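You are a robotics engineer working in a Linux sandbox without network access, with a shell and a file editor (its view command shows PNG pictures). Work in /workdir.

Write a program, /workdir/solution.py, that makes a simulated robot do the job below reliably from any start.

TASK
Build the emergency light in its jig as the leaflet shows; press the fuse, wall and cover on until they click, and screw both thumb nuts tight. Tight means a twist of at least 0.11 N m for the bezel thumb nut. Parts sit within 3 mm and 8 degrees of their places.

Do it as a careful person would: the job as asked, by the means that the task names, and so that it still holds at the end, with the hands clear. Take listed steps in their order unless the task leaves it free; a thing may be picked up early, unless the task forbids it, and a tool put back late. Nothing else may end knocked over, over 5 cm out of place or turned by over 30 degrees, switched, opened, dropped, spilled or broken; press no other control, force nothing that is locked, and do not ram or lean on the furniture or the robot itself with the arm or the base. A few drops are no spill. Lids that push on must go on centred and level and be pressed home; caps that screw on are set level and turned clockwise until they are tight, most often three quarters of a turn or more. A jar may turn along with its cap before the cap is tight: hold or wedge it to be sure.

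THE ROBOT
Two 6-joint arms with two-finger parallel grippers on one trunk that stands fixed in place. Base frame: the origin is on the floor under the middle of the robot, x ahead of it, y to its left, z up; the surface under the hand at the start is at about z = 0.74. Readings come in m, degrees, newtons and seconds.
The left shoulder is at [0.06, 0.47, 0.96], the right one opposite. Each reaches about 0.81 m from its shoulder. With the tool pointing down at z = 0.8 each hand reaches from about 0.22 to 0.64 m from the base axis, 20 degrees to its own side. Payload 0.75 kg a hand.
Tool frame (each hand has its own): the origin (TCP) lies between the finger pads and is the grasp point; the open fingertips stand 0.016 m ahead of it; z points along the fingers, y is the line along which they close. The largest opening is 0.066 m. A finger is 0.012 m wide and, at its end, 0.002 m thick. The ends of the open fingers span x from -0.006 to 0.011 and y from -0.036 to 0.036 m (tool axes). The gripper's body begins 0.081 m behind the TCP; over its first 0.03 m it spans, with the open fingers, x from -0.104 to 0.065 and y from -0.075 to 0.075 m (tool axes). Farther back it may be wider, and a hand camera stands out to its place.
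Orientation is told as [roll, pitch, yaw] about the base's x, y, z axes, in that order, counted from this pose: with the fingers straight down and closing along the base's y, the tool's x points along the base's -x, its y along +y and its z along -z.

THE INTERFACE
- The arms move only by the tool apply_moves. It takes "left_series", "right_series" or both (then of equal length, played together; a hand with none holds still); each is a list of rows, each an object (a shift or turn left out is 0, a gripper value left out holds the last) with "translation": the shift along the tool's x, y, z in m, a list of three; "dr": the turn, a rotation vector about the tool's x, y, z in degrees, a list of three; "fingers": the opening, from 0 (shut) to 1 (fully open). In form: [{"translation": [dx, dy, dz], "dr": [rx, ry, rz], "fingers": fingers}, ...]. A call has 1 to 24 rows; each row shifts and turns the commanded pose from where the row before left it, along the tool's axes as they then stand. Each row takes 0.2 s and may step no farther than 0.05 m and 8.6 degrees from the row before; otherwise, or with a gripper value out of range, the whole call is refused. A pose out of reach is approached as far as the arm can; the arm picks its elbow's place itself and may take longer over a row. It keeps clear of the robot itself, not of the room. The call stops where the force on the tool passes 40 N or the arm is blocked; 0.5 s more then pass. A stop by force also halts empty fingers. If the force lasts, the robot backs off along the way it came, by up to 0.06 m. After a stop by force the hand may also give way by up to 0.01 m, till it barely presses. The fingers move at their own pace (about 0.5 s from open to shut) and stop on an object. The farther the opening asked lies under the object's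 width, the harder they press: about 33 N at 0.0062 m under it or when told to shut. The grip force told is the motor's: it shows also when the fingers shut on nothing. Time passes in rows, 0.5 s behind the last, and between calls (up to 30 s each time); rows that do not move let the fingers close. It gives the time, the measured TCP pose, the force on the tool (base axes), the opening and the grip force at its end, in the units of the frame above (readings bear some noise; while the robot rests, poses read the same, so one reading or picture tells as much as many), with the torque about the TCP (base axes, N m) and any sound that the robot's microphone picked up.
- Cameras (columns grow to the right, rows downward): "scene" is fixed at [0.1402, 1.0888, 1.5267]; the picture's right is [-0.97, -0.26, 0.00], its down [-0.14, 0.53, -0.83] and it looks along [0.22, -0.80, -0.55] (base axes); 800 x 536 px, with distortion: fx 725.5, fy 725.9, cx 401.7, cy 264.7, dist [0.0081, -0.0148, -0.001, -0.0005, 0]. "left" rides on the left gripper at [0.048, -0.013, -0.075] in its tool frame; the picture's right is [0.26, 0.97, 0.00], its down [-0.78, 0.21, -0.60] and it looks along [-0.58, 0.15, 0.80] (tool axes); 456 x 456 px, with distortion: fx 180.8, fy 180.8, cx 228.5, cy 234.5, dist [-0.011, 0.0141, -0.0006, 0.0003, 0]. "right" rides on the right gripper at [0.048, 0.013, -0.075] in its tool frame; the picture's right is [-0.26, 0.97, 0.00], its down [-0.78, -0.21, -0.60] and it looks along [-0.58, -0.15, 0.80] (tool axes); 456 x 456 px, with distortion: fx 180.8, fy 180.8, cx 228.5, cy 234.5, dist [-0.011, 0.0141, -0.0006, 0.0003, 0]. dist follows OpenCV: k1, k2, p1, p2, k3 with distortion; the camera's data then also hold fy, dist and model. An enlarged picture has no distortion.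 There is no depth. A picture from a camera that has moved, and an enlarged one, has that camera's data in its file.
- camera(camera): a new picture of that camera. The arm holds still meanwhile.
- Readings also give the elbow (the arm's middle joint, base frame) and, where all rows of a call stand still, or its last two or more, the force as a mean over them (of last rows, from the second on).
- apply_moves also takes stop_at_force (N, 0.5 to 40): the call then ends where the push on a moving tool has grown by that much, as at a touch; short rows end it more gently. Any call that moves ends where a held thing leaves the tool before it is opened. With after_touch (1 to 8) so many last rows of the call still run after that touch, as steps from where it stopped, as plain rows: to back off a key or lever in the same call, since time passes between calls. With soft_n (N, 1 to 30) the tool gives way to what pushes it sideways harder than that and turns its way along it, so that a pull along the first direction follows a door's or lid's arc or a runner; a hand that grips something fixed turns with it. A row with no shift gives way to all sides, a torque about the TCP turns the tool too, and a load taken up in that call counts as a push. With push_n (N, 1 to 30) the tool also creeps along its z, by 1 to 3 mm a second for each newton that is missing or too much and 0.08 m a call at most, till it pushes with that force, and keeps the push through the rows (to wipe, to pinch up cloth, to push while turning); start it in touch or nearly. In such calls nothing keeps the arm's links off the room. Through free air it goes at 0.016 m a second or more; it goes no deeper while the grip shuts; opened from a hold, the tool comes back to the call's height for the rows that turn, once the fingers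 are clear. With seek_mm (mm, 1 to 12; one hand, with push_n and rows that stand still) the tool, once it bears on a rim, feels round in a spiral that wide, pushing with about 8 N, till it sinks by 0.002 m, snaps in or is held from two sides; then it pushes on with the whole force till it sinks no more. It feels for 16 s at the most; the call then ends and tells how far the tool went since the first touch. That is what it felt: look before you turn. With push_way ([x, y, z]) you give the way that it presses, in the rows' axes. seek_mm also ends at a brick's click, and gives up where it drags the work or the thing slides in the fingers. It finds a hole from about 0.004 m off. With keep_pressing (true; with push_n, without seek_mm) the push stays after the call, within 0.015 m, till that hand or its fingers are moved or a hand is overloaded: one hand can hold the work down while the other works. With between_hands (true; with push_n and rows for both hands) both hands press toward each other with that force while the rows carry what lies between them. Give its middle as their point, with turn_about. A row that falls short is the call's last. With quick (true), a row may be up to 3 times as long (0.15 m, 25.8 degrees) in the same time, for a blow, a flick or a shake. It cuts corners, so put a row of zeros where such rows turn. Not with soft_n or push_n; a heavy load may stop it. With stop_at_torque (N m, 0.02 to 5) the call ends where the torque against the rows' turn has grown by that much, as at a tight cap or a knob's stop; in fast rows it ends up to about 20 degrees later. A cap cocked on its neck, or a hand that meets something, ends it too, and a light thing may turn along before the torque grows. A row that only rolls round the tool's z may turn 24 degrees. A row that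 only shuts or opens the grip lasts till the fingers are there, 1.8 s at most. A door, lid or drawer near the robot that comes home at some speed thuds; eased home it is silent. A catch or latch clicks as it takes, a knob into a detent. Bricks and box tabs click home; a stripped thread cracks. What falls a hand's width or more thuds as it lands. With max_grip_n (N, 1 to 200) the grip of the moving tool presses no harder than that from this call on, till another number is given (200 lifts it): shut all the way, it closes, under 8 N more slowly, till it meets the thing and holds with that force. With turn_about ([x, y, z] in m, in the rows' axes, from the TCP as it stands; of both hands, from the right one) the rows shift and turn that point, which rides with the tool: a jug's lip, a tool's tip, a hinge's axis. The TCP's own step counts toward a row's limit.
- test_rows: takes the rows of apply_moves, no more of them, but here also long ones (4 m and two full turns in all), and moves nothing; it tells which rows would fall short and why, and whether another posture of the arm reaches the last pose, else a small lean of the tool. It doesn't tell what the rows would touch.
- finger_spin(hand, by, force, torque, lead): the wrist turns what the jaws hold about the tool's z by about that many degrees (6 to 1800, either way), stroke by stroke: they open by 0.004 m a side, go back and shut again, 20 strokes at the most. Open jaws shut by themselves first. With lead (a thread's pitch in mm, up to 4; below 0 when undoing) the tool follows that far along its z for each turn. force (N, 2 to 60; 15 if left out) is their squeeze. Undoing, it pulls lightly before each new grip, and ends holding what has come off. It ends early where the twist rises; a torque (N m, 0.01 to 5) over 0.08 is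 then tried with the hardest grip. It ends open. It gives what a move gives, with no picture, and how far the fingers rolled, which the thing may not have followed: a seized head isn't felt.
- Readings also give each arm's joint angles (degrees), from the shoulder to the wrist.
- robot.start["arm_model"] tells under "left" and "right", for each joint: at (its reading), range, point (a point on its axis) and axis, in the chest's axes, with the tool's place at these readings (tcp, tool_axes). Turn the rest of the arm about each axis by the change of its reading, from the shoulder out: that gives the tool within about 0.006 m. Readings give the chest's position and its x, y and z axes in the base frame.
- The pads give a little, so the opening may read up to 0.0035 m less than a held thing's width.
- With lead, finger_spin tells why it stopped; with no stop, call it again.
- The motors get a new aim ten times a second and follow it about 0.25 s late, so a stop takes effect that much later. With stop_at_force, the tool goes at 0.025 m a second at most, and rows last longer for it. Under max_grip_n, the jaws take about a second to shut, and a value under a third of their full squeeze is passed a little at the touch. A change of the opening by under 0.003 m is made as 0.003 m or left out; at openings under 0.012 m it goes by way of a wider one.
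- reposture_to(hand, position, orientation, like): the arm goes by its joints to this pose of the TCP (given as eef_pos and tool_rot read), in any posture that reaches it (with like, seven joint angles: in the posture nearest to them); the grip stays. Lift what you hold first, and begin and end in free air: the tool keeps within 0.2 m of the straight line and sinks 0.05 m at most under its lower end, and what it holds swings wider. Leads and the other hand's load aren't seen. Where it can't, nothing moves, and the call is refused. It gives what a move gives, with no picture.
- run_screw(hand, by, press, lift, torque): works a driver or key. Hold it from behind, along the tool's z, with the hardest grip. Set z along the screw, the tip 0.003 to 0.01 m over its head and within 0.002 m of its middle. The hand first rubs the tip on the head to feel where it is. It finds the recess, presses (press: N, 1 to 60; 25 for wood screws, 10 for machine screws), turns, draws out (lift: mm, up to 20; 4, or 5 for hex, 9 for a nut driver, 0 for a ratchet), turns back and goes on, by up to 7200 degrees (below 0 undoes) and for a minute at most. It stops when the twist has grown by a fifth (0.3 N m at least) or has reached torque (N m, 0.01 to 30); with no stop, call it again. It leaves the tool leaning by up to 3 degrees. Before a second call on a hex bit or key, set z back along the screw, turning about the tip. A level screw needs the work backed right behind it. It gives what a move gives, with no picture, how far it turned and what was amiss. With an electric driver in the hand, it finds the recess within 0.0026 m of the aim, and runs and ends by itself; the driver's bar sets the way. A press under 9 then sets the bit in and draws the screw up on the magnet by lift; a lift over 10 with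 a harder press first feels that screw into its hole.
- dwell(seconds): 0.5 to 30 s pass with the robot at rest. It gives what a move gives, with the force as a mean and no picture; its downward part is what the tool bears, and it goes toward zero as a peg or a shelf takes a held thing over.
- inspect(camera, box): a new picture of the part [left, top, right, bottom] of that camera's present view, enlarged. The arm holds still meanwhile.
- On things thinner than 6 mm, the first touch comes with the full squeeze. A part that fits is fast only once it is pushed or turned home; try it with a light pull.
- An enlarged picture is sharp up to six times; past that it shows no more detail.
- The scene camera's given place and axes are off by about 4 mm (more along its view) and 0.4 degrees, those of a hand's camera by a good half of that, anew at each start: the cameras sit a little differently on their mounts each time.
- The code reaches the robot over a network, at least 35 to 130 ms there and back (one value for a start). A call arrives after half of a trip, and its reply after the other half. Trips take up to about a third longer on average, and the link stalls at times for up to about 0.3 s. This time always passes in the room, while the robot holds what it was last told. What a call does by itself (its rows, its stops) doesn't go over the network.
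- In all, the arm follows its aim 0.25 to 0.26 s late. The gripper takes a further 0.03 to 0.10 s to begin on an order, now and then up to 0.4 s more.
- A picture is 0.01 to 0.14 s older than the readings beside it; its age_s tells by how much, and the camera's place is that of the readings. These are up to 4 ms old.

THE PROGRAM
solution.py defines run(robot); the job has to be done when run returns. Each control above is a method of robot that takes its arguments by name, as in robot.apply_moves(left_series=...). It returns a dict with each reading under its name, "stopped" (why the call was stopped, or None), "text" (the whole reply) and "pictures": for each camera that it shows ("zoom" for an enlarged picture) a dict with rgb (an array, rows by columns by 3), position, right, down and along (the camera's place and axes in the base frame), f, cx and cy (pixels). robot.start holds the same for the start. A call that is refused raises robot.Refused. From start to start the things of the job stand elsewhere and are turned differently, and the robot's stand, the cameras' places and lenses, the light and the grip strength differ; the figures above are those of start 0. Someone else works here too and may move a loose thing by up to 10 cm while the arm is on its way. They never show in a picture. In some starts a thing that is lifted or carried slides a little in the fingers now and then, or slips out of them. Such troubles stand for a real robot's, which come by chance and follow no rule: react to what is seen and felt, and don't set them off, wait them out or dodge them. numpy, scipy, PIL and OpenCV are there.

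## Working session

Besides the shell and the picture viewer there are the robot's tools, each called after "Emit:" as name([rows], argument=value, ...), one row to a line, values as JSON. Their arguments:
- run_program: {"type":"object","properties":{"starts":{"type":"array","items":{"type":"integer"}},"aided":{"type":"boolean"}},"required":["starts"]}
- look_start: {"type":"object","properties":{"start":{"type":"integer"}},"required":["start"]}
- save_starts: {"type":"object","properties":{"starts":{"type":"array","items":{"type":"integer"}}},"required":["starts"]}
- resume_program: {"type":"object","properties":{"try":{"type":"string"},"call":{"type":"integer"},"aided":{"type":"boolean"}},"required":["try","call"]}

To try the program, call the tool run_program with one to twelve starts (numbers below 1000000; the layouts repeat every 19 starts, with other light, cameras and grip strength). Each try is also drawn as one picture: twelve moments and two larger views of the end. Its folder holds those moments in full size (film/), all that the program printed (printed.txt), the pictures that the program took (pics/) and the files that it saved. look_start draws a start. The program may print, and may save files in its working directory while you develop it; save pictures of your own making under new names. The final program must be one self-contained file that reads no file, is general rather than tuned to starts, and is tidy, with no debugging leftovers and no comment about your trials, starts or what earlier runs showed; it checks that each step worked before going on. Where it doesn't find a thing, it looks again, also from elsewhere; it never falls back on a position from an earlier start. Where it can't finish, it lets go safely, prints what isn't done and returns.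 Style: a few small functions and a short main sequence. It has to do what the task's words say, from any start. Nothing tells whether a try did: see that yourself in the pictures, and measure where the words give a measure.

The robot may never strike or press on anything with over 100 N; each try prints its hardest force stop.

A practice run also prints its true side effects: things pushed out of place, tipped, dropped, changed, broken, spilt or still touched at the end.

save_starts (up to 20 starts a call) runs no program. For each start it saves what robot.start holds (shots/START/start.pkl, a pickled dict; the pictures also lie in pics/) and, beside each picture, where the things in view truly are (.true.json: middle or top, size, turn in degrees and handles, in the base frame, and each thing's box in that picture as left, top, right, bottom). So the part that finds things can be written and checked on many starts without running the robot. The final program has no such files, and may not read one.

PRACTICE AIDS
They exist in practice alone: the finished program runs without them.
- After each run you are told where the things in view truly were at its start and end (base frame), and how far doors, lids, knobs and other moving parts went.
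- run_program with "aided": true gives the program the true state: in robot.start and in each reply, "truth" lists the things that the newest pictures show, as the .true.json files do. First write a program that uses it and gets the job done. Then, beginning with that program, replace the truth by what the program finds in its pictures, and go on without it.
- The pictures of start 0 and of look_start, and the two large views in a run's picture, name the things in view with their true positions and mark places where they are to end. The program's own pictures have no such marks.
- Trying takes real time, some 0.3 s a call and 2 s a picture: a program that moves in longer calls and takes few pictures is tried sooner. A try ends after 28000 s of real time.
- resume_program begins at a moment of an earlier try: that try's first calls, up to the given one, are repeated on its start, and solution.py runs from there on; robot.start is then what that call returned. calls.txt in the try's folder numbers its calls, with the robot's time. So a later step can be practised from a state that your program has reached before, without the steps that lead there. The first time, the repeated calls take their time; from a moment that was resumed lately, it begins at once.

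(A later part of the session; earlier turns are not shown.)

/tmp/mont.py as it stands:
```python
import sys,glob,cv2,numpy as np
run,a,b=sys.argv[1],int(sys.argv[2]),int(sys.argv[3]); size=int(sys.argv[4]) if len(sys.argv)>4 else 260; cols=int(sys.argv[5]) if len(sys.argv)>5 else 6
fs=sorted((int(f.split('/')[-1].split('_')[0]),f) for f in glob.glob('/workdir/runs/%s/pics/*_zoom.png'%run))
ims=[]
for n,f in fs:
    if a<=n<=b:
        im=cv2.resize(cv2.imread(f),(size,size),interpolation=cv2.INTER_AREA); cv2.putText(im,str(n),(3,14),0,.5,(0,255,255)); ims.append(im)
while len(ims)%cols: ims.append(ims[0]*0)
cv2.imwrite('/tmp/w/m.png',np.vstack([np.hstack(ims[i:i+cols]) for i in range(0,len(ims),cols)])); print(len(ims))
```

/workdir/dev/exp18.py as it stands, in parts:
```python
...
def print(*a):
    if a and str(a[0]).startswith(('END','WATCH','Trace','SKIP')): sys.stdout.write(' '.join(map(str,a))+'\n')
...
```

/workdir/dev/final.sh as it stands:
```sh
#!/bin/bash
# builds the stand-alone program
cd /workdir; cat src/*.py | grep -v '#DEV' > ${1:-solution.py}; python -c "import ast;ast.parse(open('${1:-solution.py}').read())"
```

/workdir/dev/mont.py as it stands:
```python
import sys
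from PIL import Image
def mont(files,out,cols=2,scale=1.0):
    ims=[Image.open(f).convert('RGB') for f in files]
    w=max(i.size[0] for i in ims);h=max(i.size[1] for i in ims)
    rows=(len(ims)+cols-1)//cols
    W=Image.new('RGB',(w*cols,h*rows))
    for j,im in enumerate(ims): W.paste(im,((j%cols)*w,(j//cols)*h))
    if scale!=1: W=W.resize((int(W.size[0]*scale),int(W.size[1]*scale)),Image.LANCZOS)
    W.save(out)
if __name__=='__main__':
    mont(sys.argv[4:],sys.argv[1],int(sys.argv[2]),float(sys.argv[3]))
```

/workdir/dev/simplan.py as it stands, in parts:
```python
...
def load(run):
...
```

```bash
cd /workdir && dev/final.sh && awk 'length>130' solution.py | wc -l; grep -n "DEV\|[^.]log(\|record(\|checkpoint\|truth\|open(" solution.py; diff solution.py /tmp/final_057.py; cp solution.py /tmp/final_062.py; rm -rf /tmp/src_062; cp -r src /tmp/src_062; md5sum solution.py
```

```text
0
513c513
<                   + [Hold(x, 0, 3, 90, 27, 14) for x in (-51.5, 51.5)] + [Hold(x, 21.95, 4, 0, 7.9, 40) for x in (0, -26, 26)]),
---
>                   + [Hold(x, 0, 3, 90, 27, 14) for x in (-51.5, 51.5)]),
523c523
<                   [Hold(x, 0, 3, 0, 51.8) for x in (34, 0)] + [Hold(x, 23.5, 3.5, 0, 5.2, 14) for x in (0, -26, 26)]),
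---
>                   [Hold(x, 0, 3, 0, 51.8) for x in (34, 0)]),
1359d1358
<     across = [move for move in all_moves(bench, thing) if move.grasp.width > 40]
1361c1360
<                          for place, cramped in places for turn in (0, 180))[0] for move in across)
---
>                          for place, cramped in places for turn in (0, 180))[0] for move in all_moves(bench, thing))
4e8663a34c960a6ed7c09d907715d11f  solution.py
```

Emit:
run_program(starts=[130,131,132,133,134,135,136,137,138,139,140,141], aided=false)

```text
start 130: the program ran to its end; ended at 1136 s after 960 calls; force stops 0; side effects: none; picture: runs/062_start130/film.png
truly, at the start (base frame, m): light chassis middle [0.296, 0.2, 0.759], turned -90.0 degrees; heat sink middle [0.286, 0.054, 0.754], turned -90.0 degrees; lamp lens middle [0.548, -0.085, 0.746], turned -53.0 degrees; reflector cup middle [0.44, 0.086, 0.756], turned -90.0 degrees; led module middle [0.518, 0.009, 0.752], turned 17.0 degrees; reflector cup middle [0.303, -0.066, 0.752], turned -18.0 degrees; led module middle [0.59, 0.182, 0.748], turned -19.0 degrees; lens bezel middle [0.652, -0.443, 0.746], turned -88.0 degrees; red battery contact middle [0.347, -0.302, 0.763], turned -91.0 degrees; black battery contact middle [0.279, -0.301, 0.763], turned -91.0 degrees; changeover relay middle [0.285, -0.358, 0.762], turned -91.0 degrees; charger board middle [0.349, -0.359, 0.757], turned -91.0 degrees; capacitor middle [0.285, -0.415, 0.757], turned -91.0 degrees; switch panel middle [0.429, -0.322, 0.761], turned -91.0 degrees; socket panel middle [0.426, -0.394, 0.761], turned -91.0 degrees; housing wall middle [0.404, 0.2, 0.772], turned -90.0 degrees
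truly, at the end (base frame, m): light chassis middle [0.424, -0.13, 0.767], turned -90.0 degrees; heat sink middle [0.424, -0.131, 0.836], turned -90.0 degrees; lamp lens middle [0.548, -0.085, 0.746], turned -53.0 degrees; reflector cup middle [0.441, 0.087, 0.756], turned -90.0 degrees; led module middle [0.51, -0.043, 0.752], turned 12.0 degrees; reflector cup middle [0.303, -0.066, 0.752], turned -18.0 degrees; led module middle [0.59, 0.182, 0.748], turned -19.0 degrees; lens bezel middle [0.652, -0.443, 0.746], turned -88.0 degrees; switch panel middle [0.393, -0.158, 0.797], turned -90.0 degrees; socket panel middle [0.424, -0.194, 0.797], turned 0.0 degrees; housing wall middle [0.424, -0.13, 0.786], turned -90.0 degrees; lamp cover middle [0.424, -0.13, 0.851], turned -90.0 degrees; bezel thumb nut middle [0.34, -0.423, 0.754], turned -90.0 degrees; bezel thumb nut middle [0.34, -0.473, 0.754], turned -90.0 degrees; electrical parts tray middle [0.381, -0.387, 0.746], turned -90.0 degrees; yellow patch lead middle [0.32, 0.558, 0.742]
the left arm stopped: stopped in row 6 (left hand): the held thing left the tool; the commanded pose is now the measured one
the left led has slipped out of the fingers
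the left led is not to be seen
the left led is not to be seen
the left led is not to be seen
the left led is not to be seen
the left led is not where it was
the left led is not to be seen
the left led is not to be seen
Not done: fit the left led, fit the right led, fit the left cup, fit the right cup, fit the lens, fit the bezel, fit the left nut, fit the right nut, tighten the left nut, tighten the right nut

start 131: the program ran to its end; ended at 1400 s after 859 calls; force stops 0; side effects: none; picture: runs/062_start131/film.png
truly, at the start (base frame, m): light chassis middle [0.331, 0.366, 0.759], turned -94.0 degrees; heat sink middle [0.334, 0.046, 0.75], turned 13.0 degrees; lamp lens middle [0.387, 0.216, 0.75], turned -94.0 degrees; reflector cup middle [0.467, 0.243, 0.756], turned -94.0 degrees; led module middle [0.535, 0.231, 0.752], turned -127.0 degrees; reflector cup middle [0.483, 0.17, 0.756], turned -7.0 degrees; led module middle [0.698, 0.258, 0.748], turned -35.0 degrees; lens bezel middle [0.545, -0.241, 0.75], turned -92.0 degrees; red battery contact middle [0.394, -0.153, 0.763], turned -92.0 degrees; black battery contact middle [0.326, -0.15, 0.763], turned -92.0 degrees; changeover relay middle [0.33, -0.208, 0.762], turned -92.0 degrees; charger board middle [0.394, -0.21, 0.757], turned -92.0 degrees; capacitor middle [0.328, -0.265, 0.757], turned -92.0 degrees; switch panel middle [0.475, -0.176, 0.761], turned -92.0 degrees; socket panel middle [0.47, -0.248, 0.761], turned -92.0 degrees; housing wall middle [0.439, 0.359, 0.772], turned -94.0 degrees
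truly, at the end (base frame, m): light chassis middle [0.474, 0.02, 0.767], turned -90.0 degrees; heat sink middle [0.474, 0.02, 0.836], turned -91.0 degrees; lamp lens middle [0.475, 0.02, 0.87], turned -91.0 degrees; reflector cup middle [0.475, 0.04, 0.854], turned -139.0 degrees; led module middle [0.475, 0.041, 0.85], turned -171.0 degrees; reflector cup middle [0.474, 0.0, 0.854], turned -80.0 degrees; led module middle [0.474, 0.0, 0.85], turned -78.0 degrees; lens bezel middle [0.474, 0.02, 0.875], turned -91.0 degrees; switch panel middle [0.443, -0.008, 0.797], turned -90.0 degrees; housing wall middle [0.474, 0.02, 0.786], turned -90.0 degrees; lamp cover middle [0.474, 0.02, 0.851], turned -91.0 degrees; bezel thumb nut middle [0.473, -0.036, 0.891], turned -126.0 degrees; bezel thumb nut middle [0.475, 0.076, 0.891], turned 179.0 degrees; housing parts tray middle [0.435, 0.297, 0.746], turned -94.0 degrees; electrical parts tray middle [0.433, -0.239, 0.746], turned -92.0 degrees; yellow patch lead middle [0.37, 0.708, 0.742]
the fingers missed the right cup
The light is built.

start 132: the program ran to its end; ended at 1422 s after 870 calls; force stops 0; side effects: none; picture: runs/062_start132/film.png
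truly, at the start (base frame, m): light chassis middle [0.346, 0.35, 0.759], turned -90.0 degrees; heat sink middle [0.357, 0.072, 0.75], turned 114.0 degrees; lamp lens middle [0.391, 0.184, 0.75], turned 21.0 degrees; reflector cup middle [0.49, 0.236, 0.756], turned -90.0 degrees; led module middle [0.594, 0.224, 0.752], turned -40.0 degrees; reflector cup middle [0.583, 0.025, 0.752], turned -148.0 degrees; led module middle [0.539, 0.247, 0.752], turned -115.0 degrees; lens bezel middle [0.544, -0.194, 0.75], turned 92.0 degrees; red battery contact middle [0.395, -0.15, 0.763], turned -93.0 degrees; black battery contact middle [0.327, -0.146, 0.763], turned -93.0 degrees; changeover relay middle [0.331, -0.203, 0.762], turned -93.0 degrees; charger board middle [0.395, -0.207, 0.757], turned -93.0 degrees; capacitor middle [0.328, -0.26, 0.757], turned -93.0 degrees; switch panel middle [0.476, -0.174, 0.761], turned -93.0 degrees; socket panel middle [0.47, -0.246, 0.761], turned -93.0 degrees; housing wall middle [0.454, 0.35, 0.772], turned -90.0 degrees
truly, at the end (base frame, m): light chassis middle [0.474, 0.02, 0.767], turned -90.0 degrees; heat sink middle [0.474, 0.02, 0.836], turned 90.0 degrees; lamp lens middle [0.474, 0.02, 0.87], turned -90.0 degrees; reflector cup middle [0.474, 0.0, 0.854], turned -119.0 degrees; led module middle [0.473, 0.04, 0.85], turned -96.0 degrees; reflector cup middle [0.473, 0.04, 0.854], turned -162.0 degrees; led module middle [0.473, 0.0, 0.85], turned -159.0 degrees; lens bezel middle [0.474, 0.02, 0.875], turned 90.0 degrees; switch panel middle [0.443, -0.008, 0.797], turned -90.0 degrees; housing wall middle [0.474, 0.02, 0.786], turned -90.0 degrees; lamp cover middle [0.474, 0.02, 0.851], turned -90.0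 degrees; bezel thumb nut middle [0.474, -0.036, 0.891], turned -149.0 degrees; bezel thumb nut middle [0.474, 0.076, 0.891], turned 165.0 degrees; housing parts tray middle [0.454, 0.288, 0.746], turned -90.0 degrees; electrical parts tray middle [0.433, -0.237, 0.746], turned -93.0 degrees; yellow patch lead middle [0.37, 0.708, 0.742]
The light is built.

start 133: the program ran to its end; ended at 1384 s after 843 calls; force stops 0; side effects: none; picture: runs/062_start133/film.png
truly, at the start (base frame, m): light chassis middle [0.346, 0.35, 0.759], turned -90.0 degrees; heat sink middle [0.335, 0.009, 0.75], turned -120.0 degrees; lamp lens middle [0.412, 0.204, 0.75], turned -90.0 degrees; reflector cup middle [0.49, 0.236, 0.756], turned -90.0 degrees; led module middle [0.639, 0.294, 0.748], turned 173.0 degrees; reflector cup middle [0.575, -0.04, 0.752], turned 43.0 degrees; led module middle [0.549, 0.195, 0.752], turned 0.0 degrees; lens bezel middle [0.538, -0.22, 0.75], turned -84.0 degrees; red battery contact middle [0.376, -0.154, 0.763], turned -84.0 degrees; black battery contact middle [0.308, -0.161, 0.763], turned -84.0 degrees; changeover relay middle [0.321, -0.217, 0.762], turned -84.0 degrees; charger board middle [0.384, -0.21, 0.757], turned -84.0 degrees; capacitor middle [0.327, -0.274, 0.757], turned -84.0 degrees; switch panel middle [0.46, -0.165, 0.761], turned -84.0 degrees; socket panel middle [0.464, -0.237, 0.761], turned -84.0 degrees; housing wall middle [0.454, 0.35, 0.772], turned -90.0 degrees
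truly, at the end (base frame, m): light chassis middle [0.474, 0.02, 0.767], turned -90.0 degrees; heat sink middle [0.474, 0.02, 0.836], turned -89.0 degrees; lamp lens middle [0.473, 0.021, 0.87], turned -90.0 degrees; reflector cup middle [0.474, 0.041, 0.854], turned -134.0 degrees; led module middle [0.474, 0.0, 0.85], turned 141.0 degrees; reflector cup middle [0.474, 0.0, 0.854], turned 59.0 degrees; led module middle [0.473, 0.04, 0.85], turned -45.0 degrees; lens bezel middle [0.474, 0.021, 0.875], turned -90.0 degrees; switch panel middle [0.443, -0.008, 0.797], turned -90.0 degrees; housing wall middle [0.474, 0.02, 0.786], turned -90.0 degrees; lamp cover middle [0.474, 0.02, 0.851], turned -89.0 degrees; bezel thumb nut middle [0.475, -0.036, 0.891], turned -125.0 degrees; bezel thumb nut middle [0.473, 0.076, 0.891], turned 161.0 degrees; electrical parts tray middle [0.421, -0.236, 0.746], turned -84.0 degrees; housing parts tray middle [0.454, 0.288, 0.746], turned -90.0 degrees; yellow patch lead middle [0.37, 0.708, 0.742]
The light is built.

start 134: the program ran to its end; ended at 1357 s after 842 calls; force stops 0; side effects: none; picture: runs/062_start134/film.png
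truly, at the start (base frame, m): light chassis middle [0.345, 0.338, 0.759], turned -90.0 degrees; heat sink middle [0.334, 0.192, 0.754], turned -90.0 degrees; lamp lens middle [0.41, 0.191, 0.75], turned -90.0 degrees; reflector cup middle [0.488, 0.223, 0.756], turned -90.0 degrees; led module middle [0.65, 0.311, 0.748], turned 176.0 degrees; reflector cup middle [0.488, 0.159, 0.756], turned -90.0 degrees; led module middle [0.564, 0.158, 0.752], turned -90.0 degrees; lens bezel middle [0.559, -0.224, 0.75], turned -81.0 degrees; red battery contact middle [0.394, -0.167, 0.763], turned -81.0 degrees; black battery contact middle [0.327, -0.177, 0.763], turned -81.0 degrees; changeover relay middle [0.342, -0.233, 0.762], turned -81.0 degrees; charger board middle [0.405, -0.223, 0.757], turned -81.0 degrees; capacitor middle [0.351, -0.289, 0.757], turned -81.0 degrees; switch panel middle [0.478, -0.174, 0.761], turned -81.0 degrees; socket panel middle [0.486, -0.245, 0.761], turned -81.0 degrees; housing wall middle [0.453, 0.337, 0.772], turned -90.0 degrees
truly, at the end (base frame, m): light chassis middle [0.474, 0.02, 0.767], turned -90.0 degrees; heat sink middle [0.474, 0.02, 0.836], turned -90.0 degrees; lamp lens middle [0.474, 0.021, 0.87], turned -90.0 degrees; reflector cup middle [0.474, 0.041, 0.854], turned -133.0 degrees; led module middle [0.473, 0.0, 0.85], turned 143.0 degrees; reflector cup middle [0.474, 0.001, 0.854], turned -89.0 degrees; led module middle [0.473, 0.041, 0.85], turned -134.0 degrees; lens bezel middle [0.475, 0.021, 0.875], turned -90.0 degrees; socket panel middle [0.473, -0.044, 0.797], turned -1.0 degrees; housing wall middle [0.474, 0.02, 0.786], turned -90.0 degrees; lamp cover middle [0.474, 0.02, 0.851], turned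 -90.0 degrees; bezel thumb nut middle [0.474, -0.036, 0.891], turned -145.0 degrees; housing parts tray middle [0.453, 0.275, 0.746], turned -90.0 degrees; electrical parts tray middle [0.447, -0.245, 0.746], turned -81.0 degrees; yellow patch lead middle [0.37, 0.708, 0.742]; yellow plug middle [0.477, 0.684, 0.746], turned -90.0 degrees
The light is built.

start 135: the program ran to its end; ended at 1337 s after 814 calls; force stops 0; side effects: none; picture: runs/062_start135/film.png
truly, at the start (base frame, m): light chassis middle [0.296, 0.3, 0.759], turned -90.0 degrees; heat sink middle [0.286, 0.154, 0.754], turned -90.0 degrees; lamp lens middle [0.362, 0.154, 0.75], turned -90.0 degrees; reflector cup middle [0.44, 0.186, 0.756], turned -90.0 degrees; led module middle [0.592, 0.258, 0.748], turned -44.0 degrees; reflector cup middle [0.296, 0.049, 0.752], turned -41.0 degrees; led module middle [0.519, 0.201, 0.752], turned 152.0 degrees; lens bezel middle [0.498, -0.353, 0.75], turned 8.0 degrees; red battery contact middle [0.357, -0.196, 0.763], turned -90.0 degrees; black battery contact middle [0.289, -0.196, 0.763], turned -90.0 degrees; changeover relay middle [0.296, -0.253, 0.762], turned -90.0 degrees; charger board middle [0.36, -0.253, 0.757], turned -90.0 degrees; capacitor middle [0.296, -0.31, 0.757], turned -90.0 degrees; switch panel middle [0.44, -0.216, 0.761], turned -90.0 degrees; socket panel middle [0.437, -0.288, 0.761], turned -90.0 degrees; housing wall middle [0.404, 0.3, 0.772], turned -90.0 degrees
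truly, at the end (base frame, m): light chassis middle [0.424, -0.03, 0.767], turned -90.0 degrees; heat sink middle [0.424, -0.03, 0.836], turned -90.0 degrees; lamp lens middle [0.423, -0.029, 0.87], turned -90.0 degrees; reflector cup middle [0.424, -0.05, 0.854], turned -150.0 degrees; led module middle [0.424, -0.05, 0.85], turned -87.0 degrees; reflector cup middle [0.424, -0.01, 0.854], turned -56.0 degrees; led module middle [0.424, -0.01, 0.85], turned 109.0 degrees; lens bezel middle [0.423, -0.029, 0.875], turned 90.0 degrees; switch panel middle [0.393, -0.058, 0.797], turned -90.0 degrees; socket panel middle [0.424, -0.094, 0.797], turned 0.0 degrees; housing wall middle [0.424, -0.03, 0.786], turned -90.0 degrees; lamp cover middle [0.424, -0.03, 0.851], turned -90.0 degrees; bezel thumb nut middle [0.424, -0.086, 0.891], turned -124.0 degrees; bezel thumb nut middle [0.424, 0.026, 0.891], turned -137.0 degrees; electrical parts tray middle [0.397, -0.282, 0.746], turned -89.0 degrees; housing parts tray middle [0.404, 0.238, 0.746], turned -90.0 degrees
The light is built.

start 136: the program ran to its end; ended at 1328 s after 795 calls; force stops 0; side effects: none; picture: runs/062_start136/film.png
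truly, at the start (base frame, m): light chassis middle [0.296, 0.346, 0.759], turned -90.0 degrees; heat sink middle [0.286, 0.2, 0.754], turned -90.0 degrees; lamp lens middle [0.302, 0.003, 0.746], turned 35.0 degrees; reflector cup middle [0.44, 0.232, 0.756], turned -90.0 degrees; led module middle [0.492, 0.226, 0.752], turned -18.0 degrees; reflector cup middle [0.353, 0.188, 0.756], turned -96.0 degrees; lens bezel middle [0.501, -0.235, 0.75], turned -87.0 degrees; red battery contact middle [0.342, -0.162, 0.763], turned -87.0 degrees; black battery contact middle [0.274, -0.166, 0.763], turned -87.0 degrees; changeover relay middle [0.284, -0.222, 0.762], turned -87.0 degrees; charger board middle [0.348, -0.219, 0.757], turned -87.0 degrees; capacitor middle [0.287, -0.279, 0.757], turned -87.0 degrees; switch panel middle [0.425, -0.177, 0.761], turned -87.0 degrees; socket panel middle [0.426, -0.249, 0.761], turned -87.0 degrees; housing wall middle [0.404, 0.346, 0.772], turned -90.0 degrees; lamp cover middle [0.512, 0.345, 0.785], turned -90.0 degrees
truly, at the end (base frame, m): light chassis middle [0.424, 0.02, 0.767], turned -90.0 degrees; heat sink middle [0.424, 0.02, 0.836], turned -91.0 degrees; lamp lens middle [0.424, 0.019, 0.87], turned 89.0 degrees; reflector cup middle [0.424, 0.04, 0.854], turned -119.0 degrees; led module middle [0.424, 0.04, 0.85], turned -46.0 degrees; reflector cup middle [0.424, 0.0, 0.854], turned -127.0 degrees; led module middle [0.424, -0.001, 0.85], turned -113.0 degrees; lens bezel middle [0.424, 0.02, 0.875], turned -91.0 degrees; switch panel middle [0.393, -0.008, 0.797], turned -90.0 degrees; housing wall middle [0.424, 0.02, 0.786], turned -90.0 degrees; lamp cover middle [0.424, 0.02, 0.851], turned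 -91.0 degrees; bezel thumb nut middle [0.423, -0.036, 0.891], turned -121.0 degrees; bezel thumb nut middle [0.425, 0.076, 0.891], turned -43.0 degrees; housing parts tray middle [0.404, 0.284, 0.746], turned -90.0 degrees; electrical parts tray middle [0.386, -0.247, 0.746], turned -86.0 degrees; yellow patch lead middle [0.32, 0.708, 0.742]
The light is built.

start 137: the program ran to its end; ended at 1389 s after 843 calls; force stops 0; side effects: none; picture: runs/062_start137/film.png
truly, at the start (base frame, m): light chassis middle [0.296, 0.3, 0.759], turned -90.0 degrees; heat sink middle [0.286, 0.154, 0.754], turned -90.0 degrees; lamp lens middle [0.543, 0.023, 0.746], turned 157.0 degrees; reflector cup middle [0.44, 0.186, 0.756], turned -90.0 degrees; led module middle [0.666, 0.273, 0.748], turned 88.0 degrees; reflector cup middle [0.378, 0.119, 0.756], turned 46.0 degrees; led module middle [0.619, 0.271, 0.748], turned -87.0 degrees; lens bezel middle [0.493, -0.271, 0.75], turned -89.0 degrees; red battery contact middle [0.337, -0.192, 0.763], turned -89.0 degrees; black battery contact middle [0.269, -0.194, 0.763], turned -89.0 degrees; changeover relay middle [0.277, -0.251, 0.762], turned -89.0 degrees; charger board middle [0.341, -0.249, 0.757], turned -89.0 degrees; capacitor middle [0.278, -0.308, 0.757], turned -89.0 degrees; switch panel middle [0.419, -0.21, 0.761], turned -89.0 degrees; socket panel middle [0.418, -0.282, 0.761], turned -89.0 degrees; housing wall middle [0.404, 0.3, 0.772], turned -90.0 degrees
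truly, at the end (base frame, m): light chassis middle [0.424, -0.03, 0.767], turned -90.0 degrees; heat sink middle [0.424, -0.03, 0.836], turned -90.0 degrees; lamp lens middle [0.425, -0.03, 0.87], turned 90.0 degrees; reflector cup middle [0.424, -0.01, 0.854], turned -133.0 degrees; led module middle [0.424, -0.05, 0.85], turned 42.0 degrees; reflector cup middle [0.424, -0.05, 0.854], turned 47.0 degrees; led module middle [0.424, -0.009, 0.85], turned -151.0 degrees; lens bezel middle [0.425, -0.03, 0.875], turned -90.0 degrees; switch panel middle [0.393, -0.058, 0.797], turned -90.0 degrees; socket panel middle [0.425, -0.094, 0.797], turned 0.0 degrees; housing wall middle [0.424, -0.03, 0.786], turned -90.0 degrees; lamp cover middle [0.424, -0.03, 0.851], turned -90.0 degrees; bezel thumb nut middle [0.424, -0.086, 0.891], turned -128.0 degrees; bezel thumb nut middle [0.424, 0.026, 0.891], turned -43.0 degrees; electrical parts tray middle [0.379, -0.277, 0.746], turned -89.0 degrees; housing parts tray middle [0.404, 0.238, 0.746], turned -90.0 degrees
The light is built.

start 138: the program ran to its end; ended at 1387 s after 837 calls; force stops 0; side effects: none; picture: runs/062_start138/film.png
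truly, at the start (base frame, m): light chassis middle [0.346, 0.35, 0.759], turned -90.0 degrees; heat sink middle [0.346, -0.033, 0.75], turned 31.0 degrees; lamp lens middle [0.362, 0.088, 0.746], turned 57.0 degrees; reflector cup middle [0.49, 0.236, 0.756], turned -90.0 degrees; led module middle [0.573, 0.248, 0.752], turned -80.0 degrees; reflector cup middle [0.6, 0.068, 0.752], turned 130.0 degrees; led module middle [0.598, 0.168, 0.752], turned -32.0 degrees; lens bezel middle [0.551, -0.228, 0.75], turned -89.0 degrees; red battery contact middle [0.395, -0.149, 0.763], turned -89.0 degrees; black battery contact middle [0.327, -0.15, 0.763], turned -89.0 degrees; changeover relay middle [0.334, -0.207, 0.762], turned -89.0 degrees; charger board middle [0.398, -0.206, 0.757], turned -89.0 degrees; capacitor middle [0.335, -0.264, 0.757], turned -89.0 degrees; switch panel middle [0.477, -0.167, 0.761], turned -89.0 degrees; socket panel middle [0.476, -0.239, 0.761], turned -89.0 degrees; housing wall middle [0.454, 0.35, 0.772], turned -90.0 degrees
truly, at the end (base frame, m): light chassis middle [0.474, 0.02, 0.767], turned -90.0 degrees; heat sink middle [0.474, 0.02, 0.836], turned 90.0 degrees; lamp lens middle [0.474, 0.02, 0.87], turned 90.0 degrees; reflector cup middle [0.474, 0.0, 0.854], turned -117.0 degrees; led module middle [0.474, 0.041, 0.85], turned -125.0 degrees; reflector cup middle [0.473, 0.041, 0.854], turned 113.0 degrees; led module middle [0.474, 0.0, 0.85], turned -53.0 degrees; lens bezel middle [0.474, 0.019, 0.875], turned -90.0 degrees; switch panel middle [0.443, -0.008, 0.797], turned -90.0 degrees; socket panel middle [0.474, -0.044, 0.797], turned 0.0 degrees; housing wall middle [0.474, 0.02, 0.786], turned -90.0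 degrees; lamp cover middle [0.474, 0.02, 0.851], turned -90.0 degrees; bezel thumb nut middle [0.474, -0.036, 0.891], turned -120.0 degrees; bezel thumb nut middle [0.474, 0.076, 0.891], turned -165.0 degrees; housing parts tray middle [0.454, 0.288, 0.746], turned -90.0 degrees; electrical parts tray middle [0.435, -0.235, 0.746], turned -89.0 degrees
The light is built.

start 139: the program ran to its end; ended at 1409 s after 823 calls; force stops 0; side effects: none; picture: runs/062_start139/film.png
truly, at the start (base frame, m): light chassis middle [0.296, 0.3, 0.759], turned -90.0 degrees; heat sink middle [0.286, 0.154, 0.754], turned -90.0 degrees; lamp lens middle [0.362, 0.154, 0.75], turned -90.0 degrees; reflector cup middle [0.44, 0.186, 0.756], turned -90.0 degrees; led module middle [0.591, 0.173, 0.748], turned 177.0 degrees; reflector cup middle [0.44, 0.122, 0.756], turned -90.0 degrees; led module middle [0.497, 0.14, 0.752], turned 61.0 degrees; lens bezel middle [0.507, -0.283, 0.75], turned -86.0 degrees; red battery contact middle [0.348, -0.211, 0.763], turned -86.0 degrees; black battery contact middle [0.28, -0.215, 0.763], turned -86.0 degrees; changeover relay middle [0.29, -0.271, 0.762], turned -86.0 degrees; charger board middle [0.354, -0.267, 0.757], turned -86.0 degrees; capacitor middle [0.294, -0.328, 0.757], turned -86.0 degrees; switch panel middle [0.431, -0.226, 0.761], turned -86.0 degrees; socket panel middle [0.433, -0.298, 0.761], turned -86.0 degrees; housing wall middle [0.404, 0.3, 0.772], turned -90.0 degrees
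truly, at the end (base frame, m): light chassis middle [0.424, -0.03, 0.767], turned -90.0 degrees; heat sink middle [0.424, -0.03, 0.836], turned -90.0 degrees; lamp lens middle [0.424, -0.029, 0.87], turned -89.0 degrees; reflector cup middle [0.424, -0.009, 0.854], turned -134.0 degrees; led module middle [0.424, -0.05, 0.85], turned 149.0 degrees; reflector cup middle [0.424, -0.049, 0.854], turned -135.0 degrees; led module middle [0.424, -0.009, 0.85], turned 44.0 degrees; lens bezel middle [0.425, -0.03, 0.875], turned -90.0 degrees; switch panel middle [0.393, -0.058, 0.797], turned -90.0 degrees; socket panel middle [0.424, -0.094, 0.797], turned 0.0 degrees; housing wall middle [0.424, -0.03, 0.786], turned -90.0 degrees; lamp cover middle [0.424, -0.03, 0.851], turned -89.0 degrees; bezel thumb nut middle [0.424, -0.086, 0.891], turned -102.0 degrees; bezel thumb nut middle [0.423, 0.026, 0.891], turned -47.0 degrees; electrical parts tray middle [0.391, -0.294, 0.746], turned -86.0 degrees; housing parts tray middle [0.404, 0.238, 0.746], turned -90.0 degrees
The light is built.

start 140: the program ran to its end; ended at 1524 s after 909 calls; force stops 0; side effects: none; picture: runs/062_start140/film.png
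truly, at the start (base frame, m): light chassis middle [0.346, 0.3, 0.759], turned -90.0 degrees; heat sink middle [0.383, 0.159, 0.754], turned 120.0 degrees; lamp lens middle [0.331, -0.019, 0.746], turned 66.0 degrees; reflector cup middle [0.49, 0.186, 0.756], turned -90.0 degrees; led module middle [0.638, 0.2, 0.748], turned 111.0 degrees; reflector cup middle [0.593, -0.042, 0.752], turned -124.0 degrees; led module middle [0.546, 0.115, 0.752], turned 22.0 degrees; lens bezel middle [0.54, -0.276, 0.75], turned -84.0 degrees; red battery contact middle [0.378, -0.21, 0.763], turned -84.0 degrees; black battery contact middle [0.31, -0.217, 0.763], turned -84.0 degrees; changeover relay middle [0.323, -0.273, 0.762], turned -84.0 degrees; charger board middle [0.386, -0.267, 0.757], turned -84.0 degrees; capacitor middle [0.328, -0.33, 0.757], turned -84.0 degrees; switch panel middle [0.462, -0.222, 0.761], turned -84.0 degrees; socket panel middle [0.466, -0.294, 0.761], turned -84.0 degrees; housing wall middle [0.454, 0.3, 0.772], turned -90.0 degrees
truly, at the end (base frame, m): light chassis middle [0.474, -0.03, 0.767], turned -90.0 degrees; heat sink middle [0.474, -0.03, 0.836], turned 90.0 degrees; lamp lens middle [0.474, -0.029, 0.87], turned 90.0 degrees; reflector cup middle [0.473, -0.05, 0.854], turned -107.0 degrees; led module middle [0.474, -0.05, 0.85], turned 90.0 degrees; reflector cup middle [0.474, -0.009, 0.854], turned -127.0 degrees; led module middle [0.474, -0.009, 0.85], turned -23.0 degrees; lens bezel middle [0.474, -0.029, 0.875], turned -90.0 degrees; switch panel middle [0.443, -0.057, 0.797], turned -90.0 degrees; socket panel middle [0.474, -0.094, 0.797], turned 0.0 degrees; housing wall middle [0.474, -0.03, 0.786],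 turned -90.0 degrees; lamp cover middle [0.474, -0.03, 0.851], turned -90.0 degrees; bezel thumb nut middle [0.474, -0.086, 0.891], turned -107.0 degrees; bezel thumb nut middle [0.474, 0.026, 0.891], turned -136.0 degrees; electrical parts tray middle [0.423, -0.292, 0.746], turned -84.0 degrees; housing parts tray middle [0.455, 0.237, 0.746], turned -90.0 degrees
The light is built.

start 141: the program ran to its end; ended at 1549 s after 976 calls; force stops 0; side effects: none; picture: runs/062_start141/film.png
truly, at the start (base frame, m): light chassis middle [0.396, 0.35, 0.759], turned -90.0 degrees; heat sink middle [0.397, 0.08, 0.75], turned 16.0 degrees; lamp lens middle [0.391, 0.22, 0.75], turned -178.0 degrees; reflector cup middle [0.54, 0.236, 0.756], turned -90.0 degrees; led module middle [0.608, 0.213, 0.752], turned -105.0 degrees; reflector cup middle [0.646, 0.06, 0.752], turned 143.0 degrees; led module middle [0.684, 0.324, 0.748], turned -1.0 degrees; lens bezel middle [0.588, -0.226, 0.75], turned -84.0 degrees; red battery contact middle [0.426, -0.159, 0.763], turned -84.0 degrees; black battery contact middle [0.358, -0.166, 0.763], turned -84.0 degrees; changeover relay middle [0.371, -0.222, 0.762], turned -84.0 degrees; charger board middle [0.434, -0.216, 0.757], turned -84.0 degrees; capacitor middle [0.376, -0.279, 0.757], turned -84.0 degrees; switch panel middle [0.51, -0.171, 0.761], turned -84.0 degrees; socket panel middle [0.514, -0.243, 0.761], turned -84.0 degrees; housing wall middle [0.504, 0.35, 0.772], turned -90.0 degrees
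truly, at the end (base frame, m): light chassis middle [0.521, 0.018, 0.767], turned -91.0 degrees; heat sink middle [0.522, 0.018, 0.836], turned -90.0 degrees; lamp lens middle [0.523, 0.018, 0.87], turned 90.0 degrees; reflector cup middle [0.522, -0.002, 0.854], turned -121.0 degrees; led module middle [0.522, 0.039, 0.85], turned -155.0 degrees; reflector cup middle [0.522, 0.038, 0.854], turned 94.0 degrees; led module middle [0.521, -0.002, 0.85], turned -32.0 degrees; lens bezel middle [0.522, 0.018, 0.875], turned -90.0 degrees; red battery contact middle [0.541, 0.04, 0.777], turned -91.0 degrees; switch panel middle [0.49, -0.01, 0.797], turned -90.0 degrees; housing wall middle [0.521, 0.018, 0.786], turned -90.0 degrees; lamp cover middle [0.521, 0.018, 0.851], turned -90.0 degrees; bezel thumb nut middle [0.521, -0.038, 0.891], turned -129.0 degrees; bezel thumb nut middle [0.522, 0.074, 0.891], turned 180.0 degrees; housing parts tray middle [0.504, 0.288, 0.746], turned -90.0 degrees; electrical parts tray middle [0.471, -0.242, 0.746], turned -84.0 degrees
The light is built.
```

```bash
cd /workdir && python - <<'EOF'
import json,glob
r='/workdir/runs/062_start130/'
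fs=sorted((int(f.split('/')[-1].split('_')[0]),f) for f in glob.glob(r+'pics/*_zoom.json'))
calls=[int(l.split()[0]) for l in open(r+'calls.txt') if 'inspect' in l]
print([l.strip() for l in open(r+'calls.txt') if 'repost' in l], len(calls),len(fs))
print([(c,n) for c,(n,f) in zip(calls,fs) if 430<c<520])
EOF
```

```text
['1 0.8 s reposture_to', '3 3.4 s reposture_to', '435 634.4 s reposture_to'] 450 450
[(437, 481), (438, 482), (440, 484), (441, 485), (444, 488), (445, 489), (447, 491), (448, 492), (450, 495), (451, 496), (453, 498), (454, 499), (456, 501), (457, 502), (459, 504), (460, 505), (463, 508), (464, 509), (466, 511), (467, 512), (469, 514), (470, 515), (472, 517), (473, 518), (475, 520), (476, 521), (478, 523), (479, 524), (482, 527), (483, 528), (485, 531), (486, 532), (488, 534), (489, 535), (491, 537), (492, 538), (494, 540), (495, 541), (497, 543), (498, 544), (501, 547), (502, 548), (504, 550), (505, 551), (507, 553), (508, 554), (510, 556), (511, 557), (513, 559), (514, 560), (516, 562), (517, 563)]
```

View /workdir/runs/062_start130/film.png

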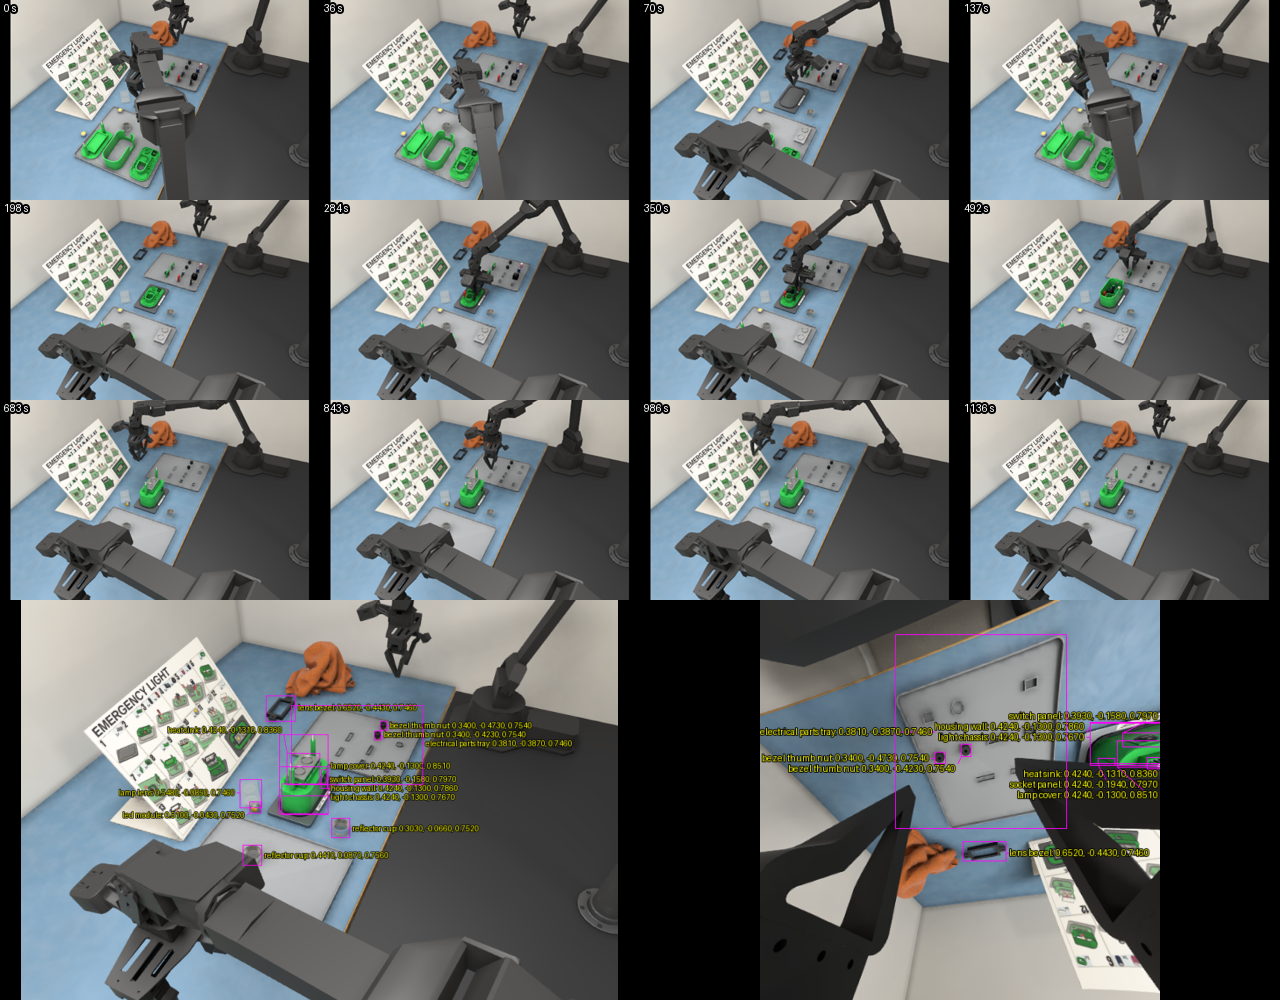

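View /workdir/runs/062_start141/film.png

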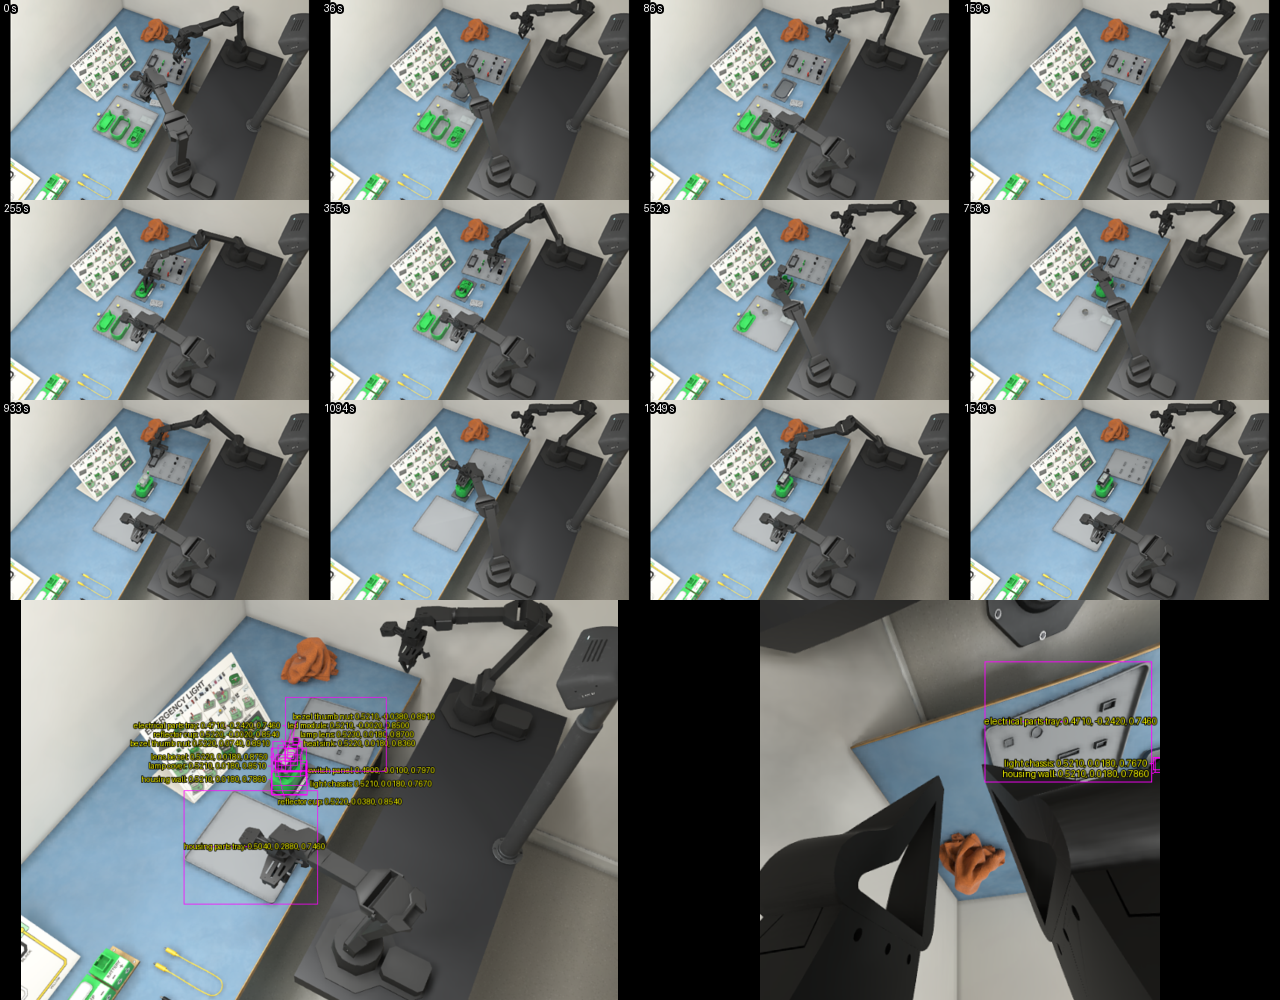

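```bash
cd /workdir && python /tmp/mont.py 062_start130 470 486 380 4
```

```text
8
```

View /tmp/w/m.png

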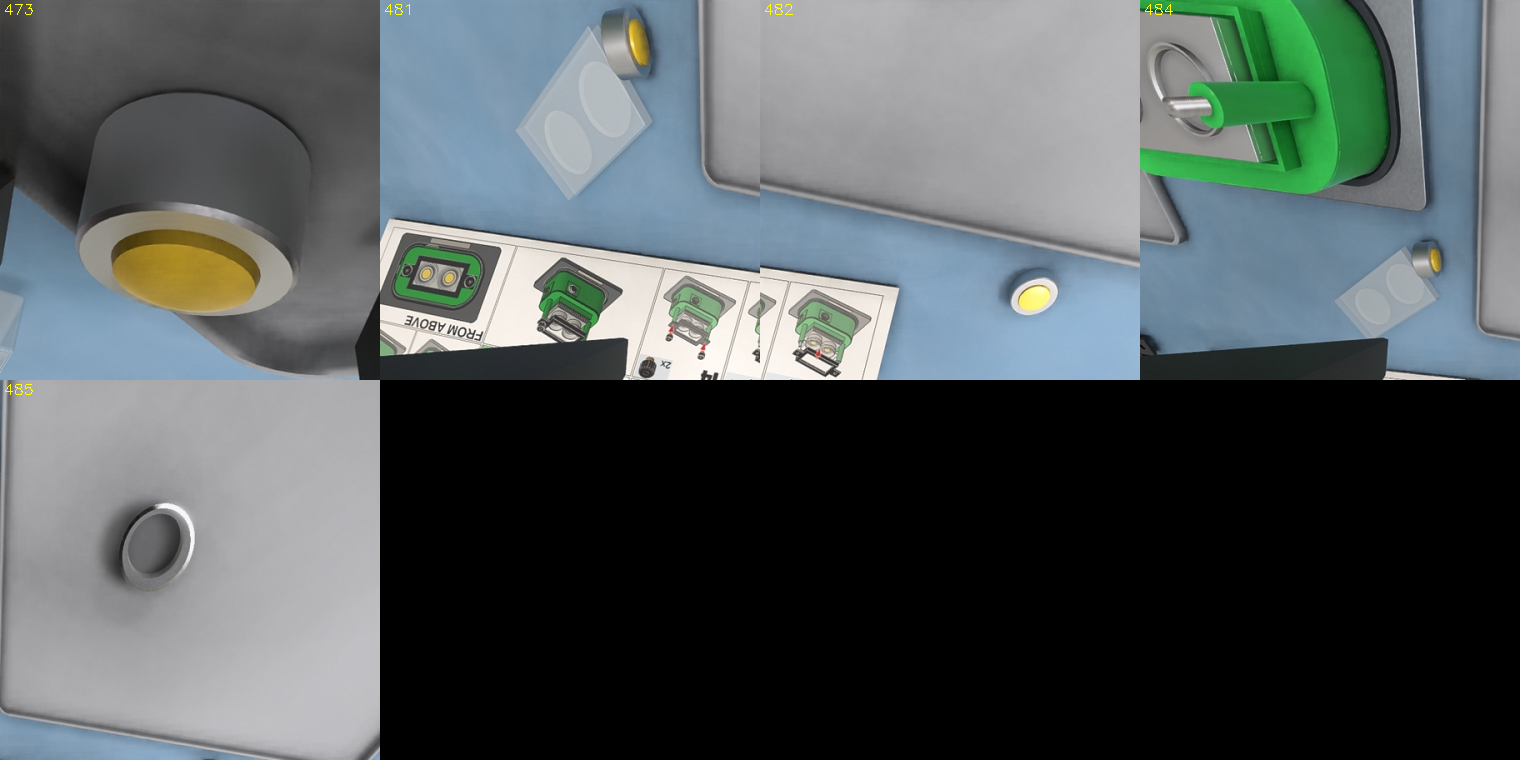

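```bash
cd /workdir && md5sum solution.py runs/062_start141/solution.py; python - <<'EOF'
import json,glob
for s in (8,27,46):
    for f in glob.glob('/workdir/shots/%d/**/*.true.json'%s,recursive=True):
        d=json.load(open(f)); d=d if isinstance(d,list) else d.get('things',d)
        for t in d:
            if isinstance(t,dict) and 'jig' in t.get('name',''): print(s,t['name'],t.get('centre'),t.get('yaw'))
EOF
```

```text
4e8663a34c960a6ed7c09d907715d11f  solution.py
4e8663a34c960a6ed7c09d907715d11f  runs/062_start141/solution.py
```

```bash
cd /workdir && ls shots | tr '\n' ' '; ls -R shots/8 | head; grep -l -i "jig" shots/*/pics/*.true.json shots/*/*.true.json 2>/dev/null | head; for r in runs/*_start8 runs/*_start27 runs/*_start46 runs/*_start65 runs/*_start84; do [ -f $r/log.txt ] && echo $r $(grep -h "   truth" $r/log.txt | sed -n '1p;$p' | sed 's/.*) (array/(array/'); done
```

```text
0 1 10 11 12 13 14 15 16 17 18 2 3 4 5 6 7 8 9 shots/8:
pics
start.pkl

shots/8/pics:
000_left.json
000_left.png
000_left.true.json
000_right.json
000_right.png
runs/013_start8
runs/034_start27 (array([524., 20., 767.]), 'yaw', -90.0, 'tilt', 0, [0.752, 0.782]) (array([524., 20., 767.]), 'yaw', -90.0, 'tilt', 0, [0.752, 0.782])
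runs/043_start46 (array([524., 20., 767.]), 'yaw', -90.0, 'tilt', 0, [0.752, 0.782]) [740 1178] truth None (array([524., 20., 767.]), 'yaw', -90.0, 'tilt', 0, [0.752, 0.782])
runs/047_start65 [113 170] truth None None [663 1077] truth None None
runs/048_start84 [144 224] truth None None [680 1123] truth None None
```

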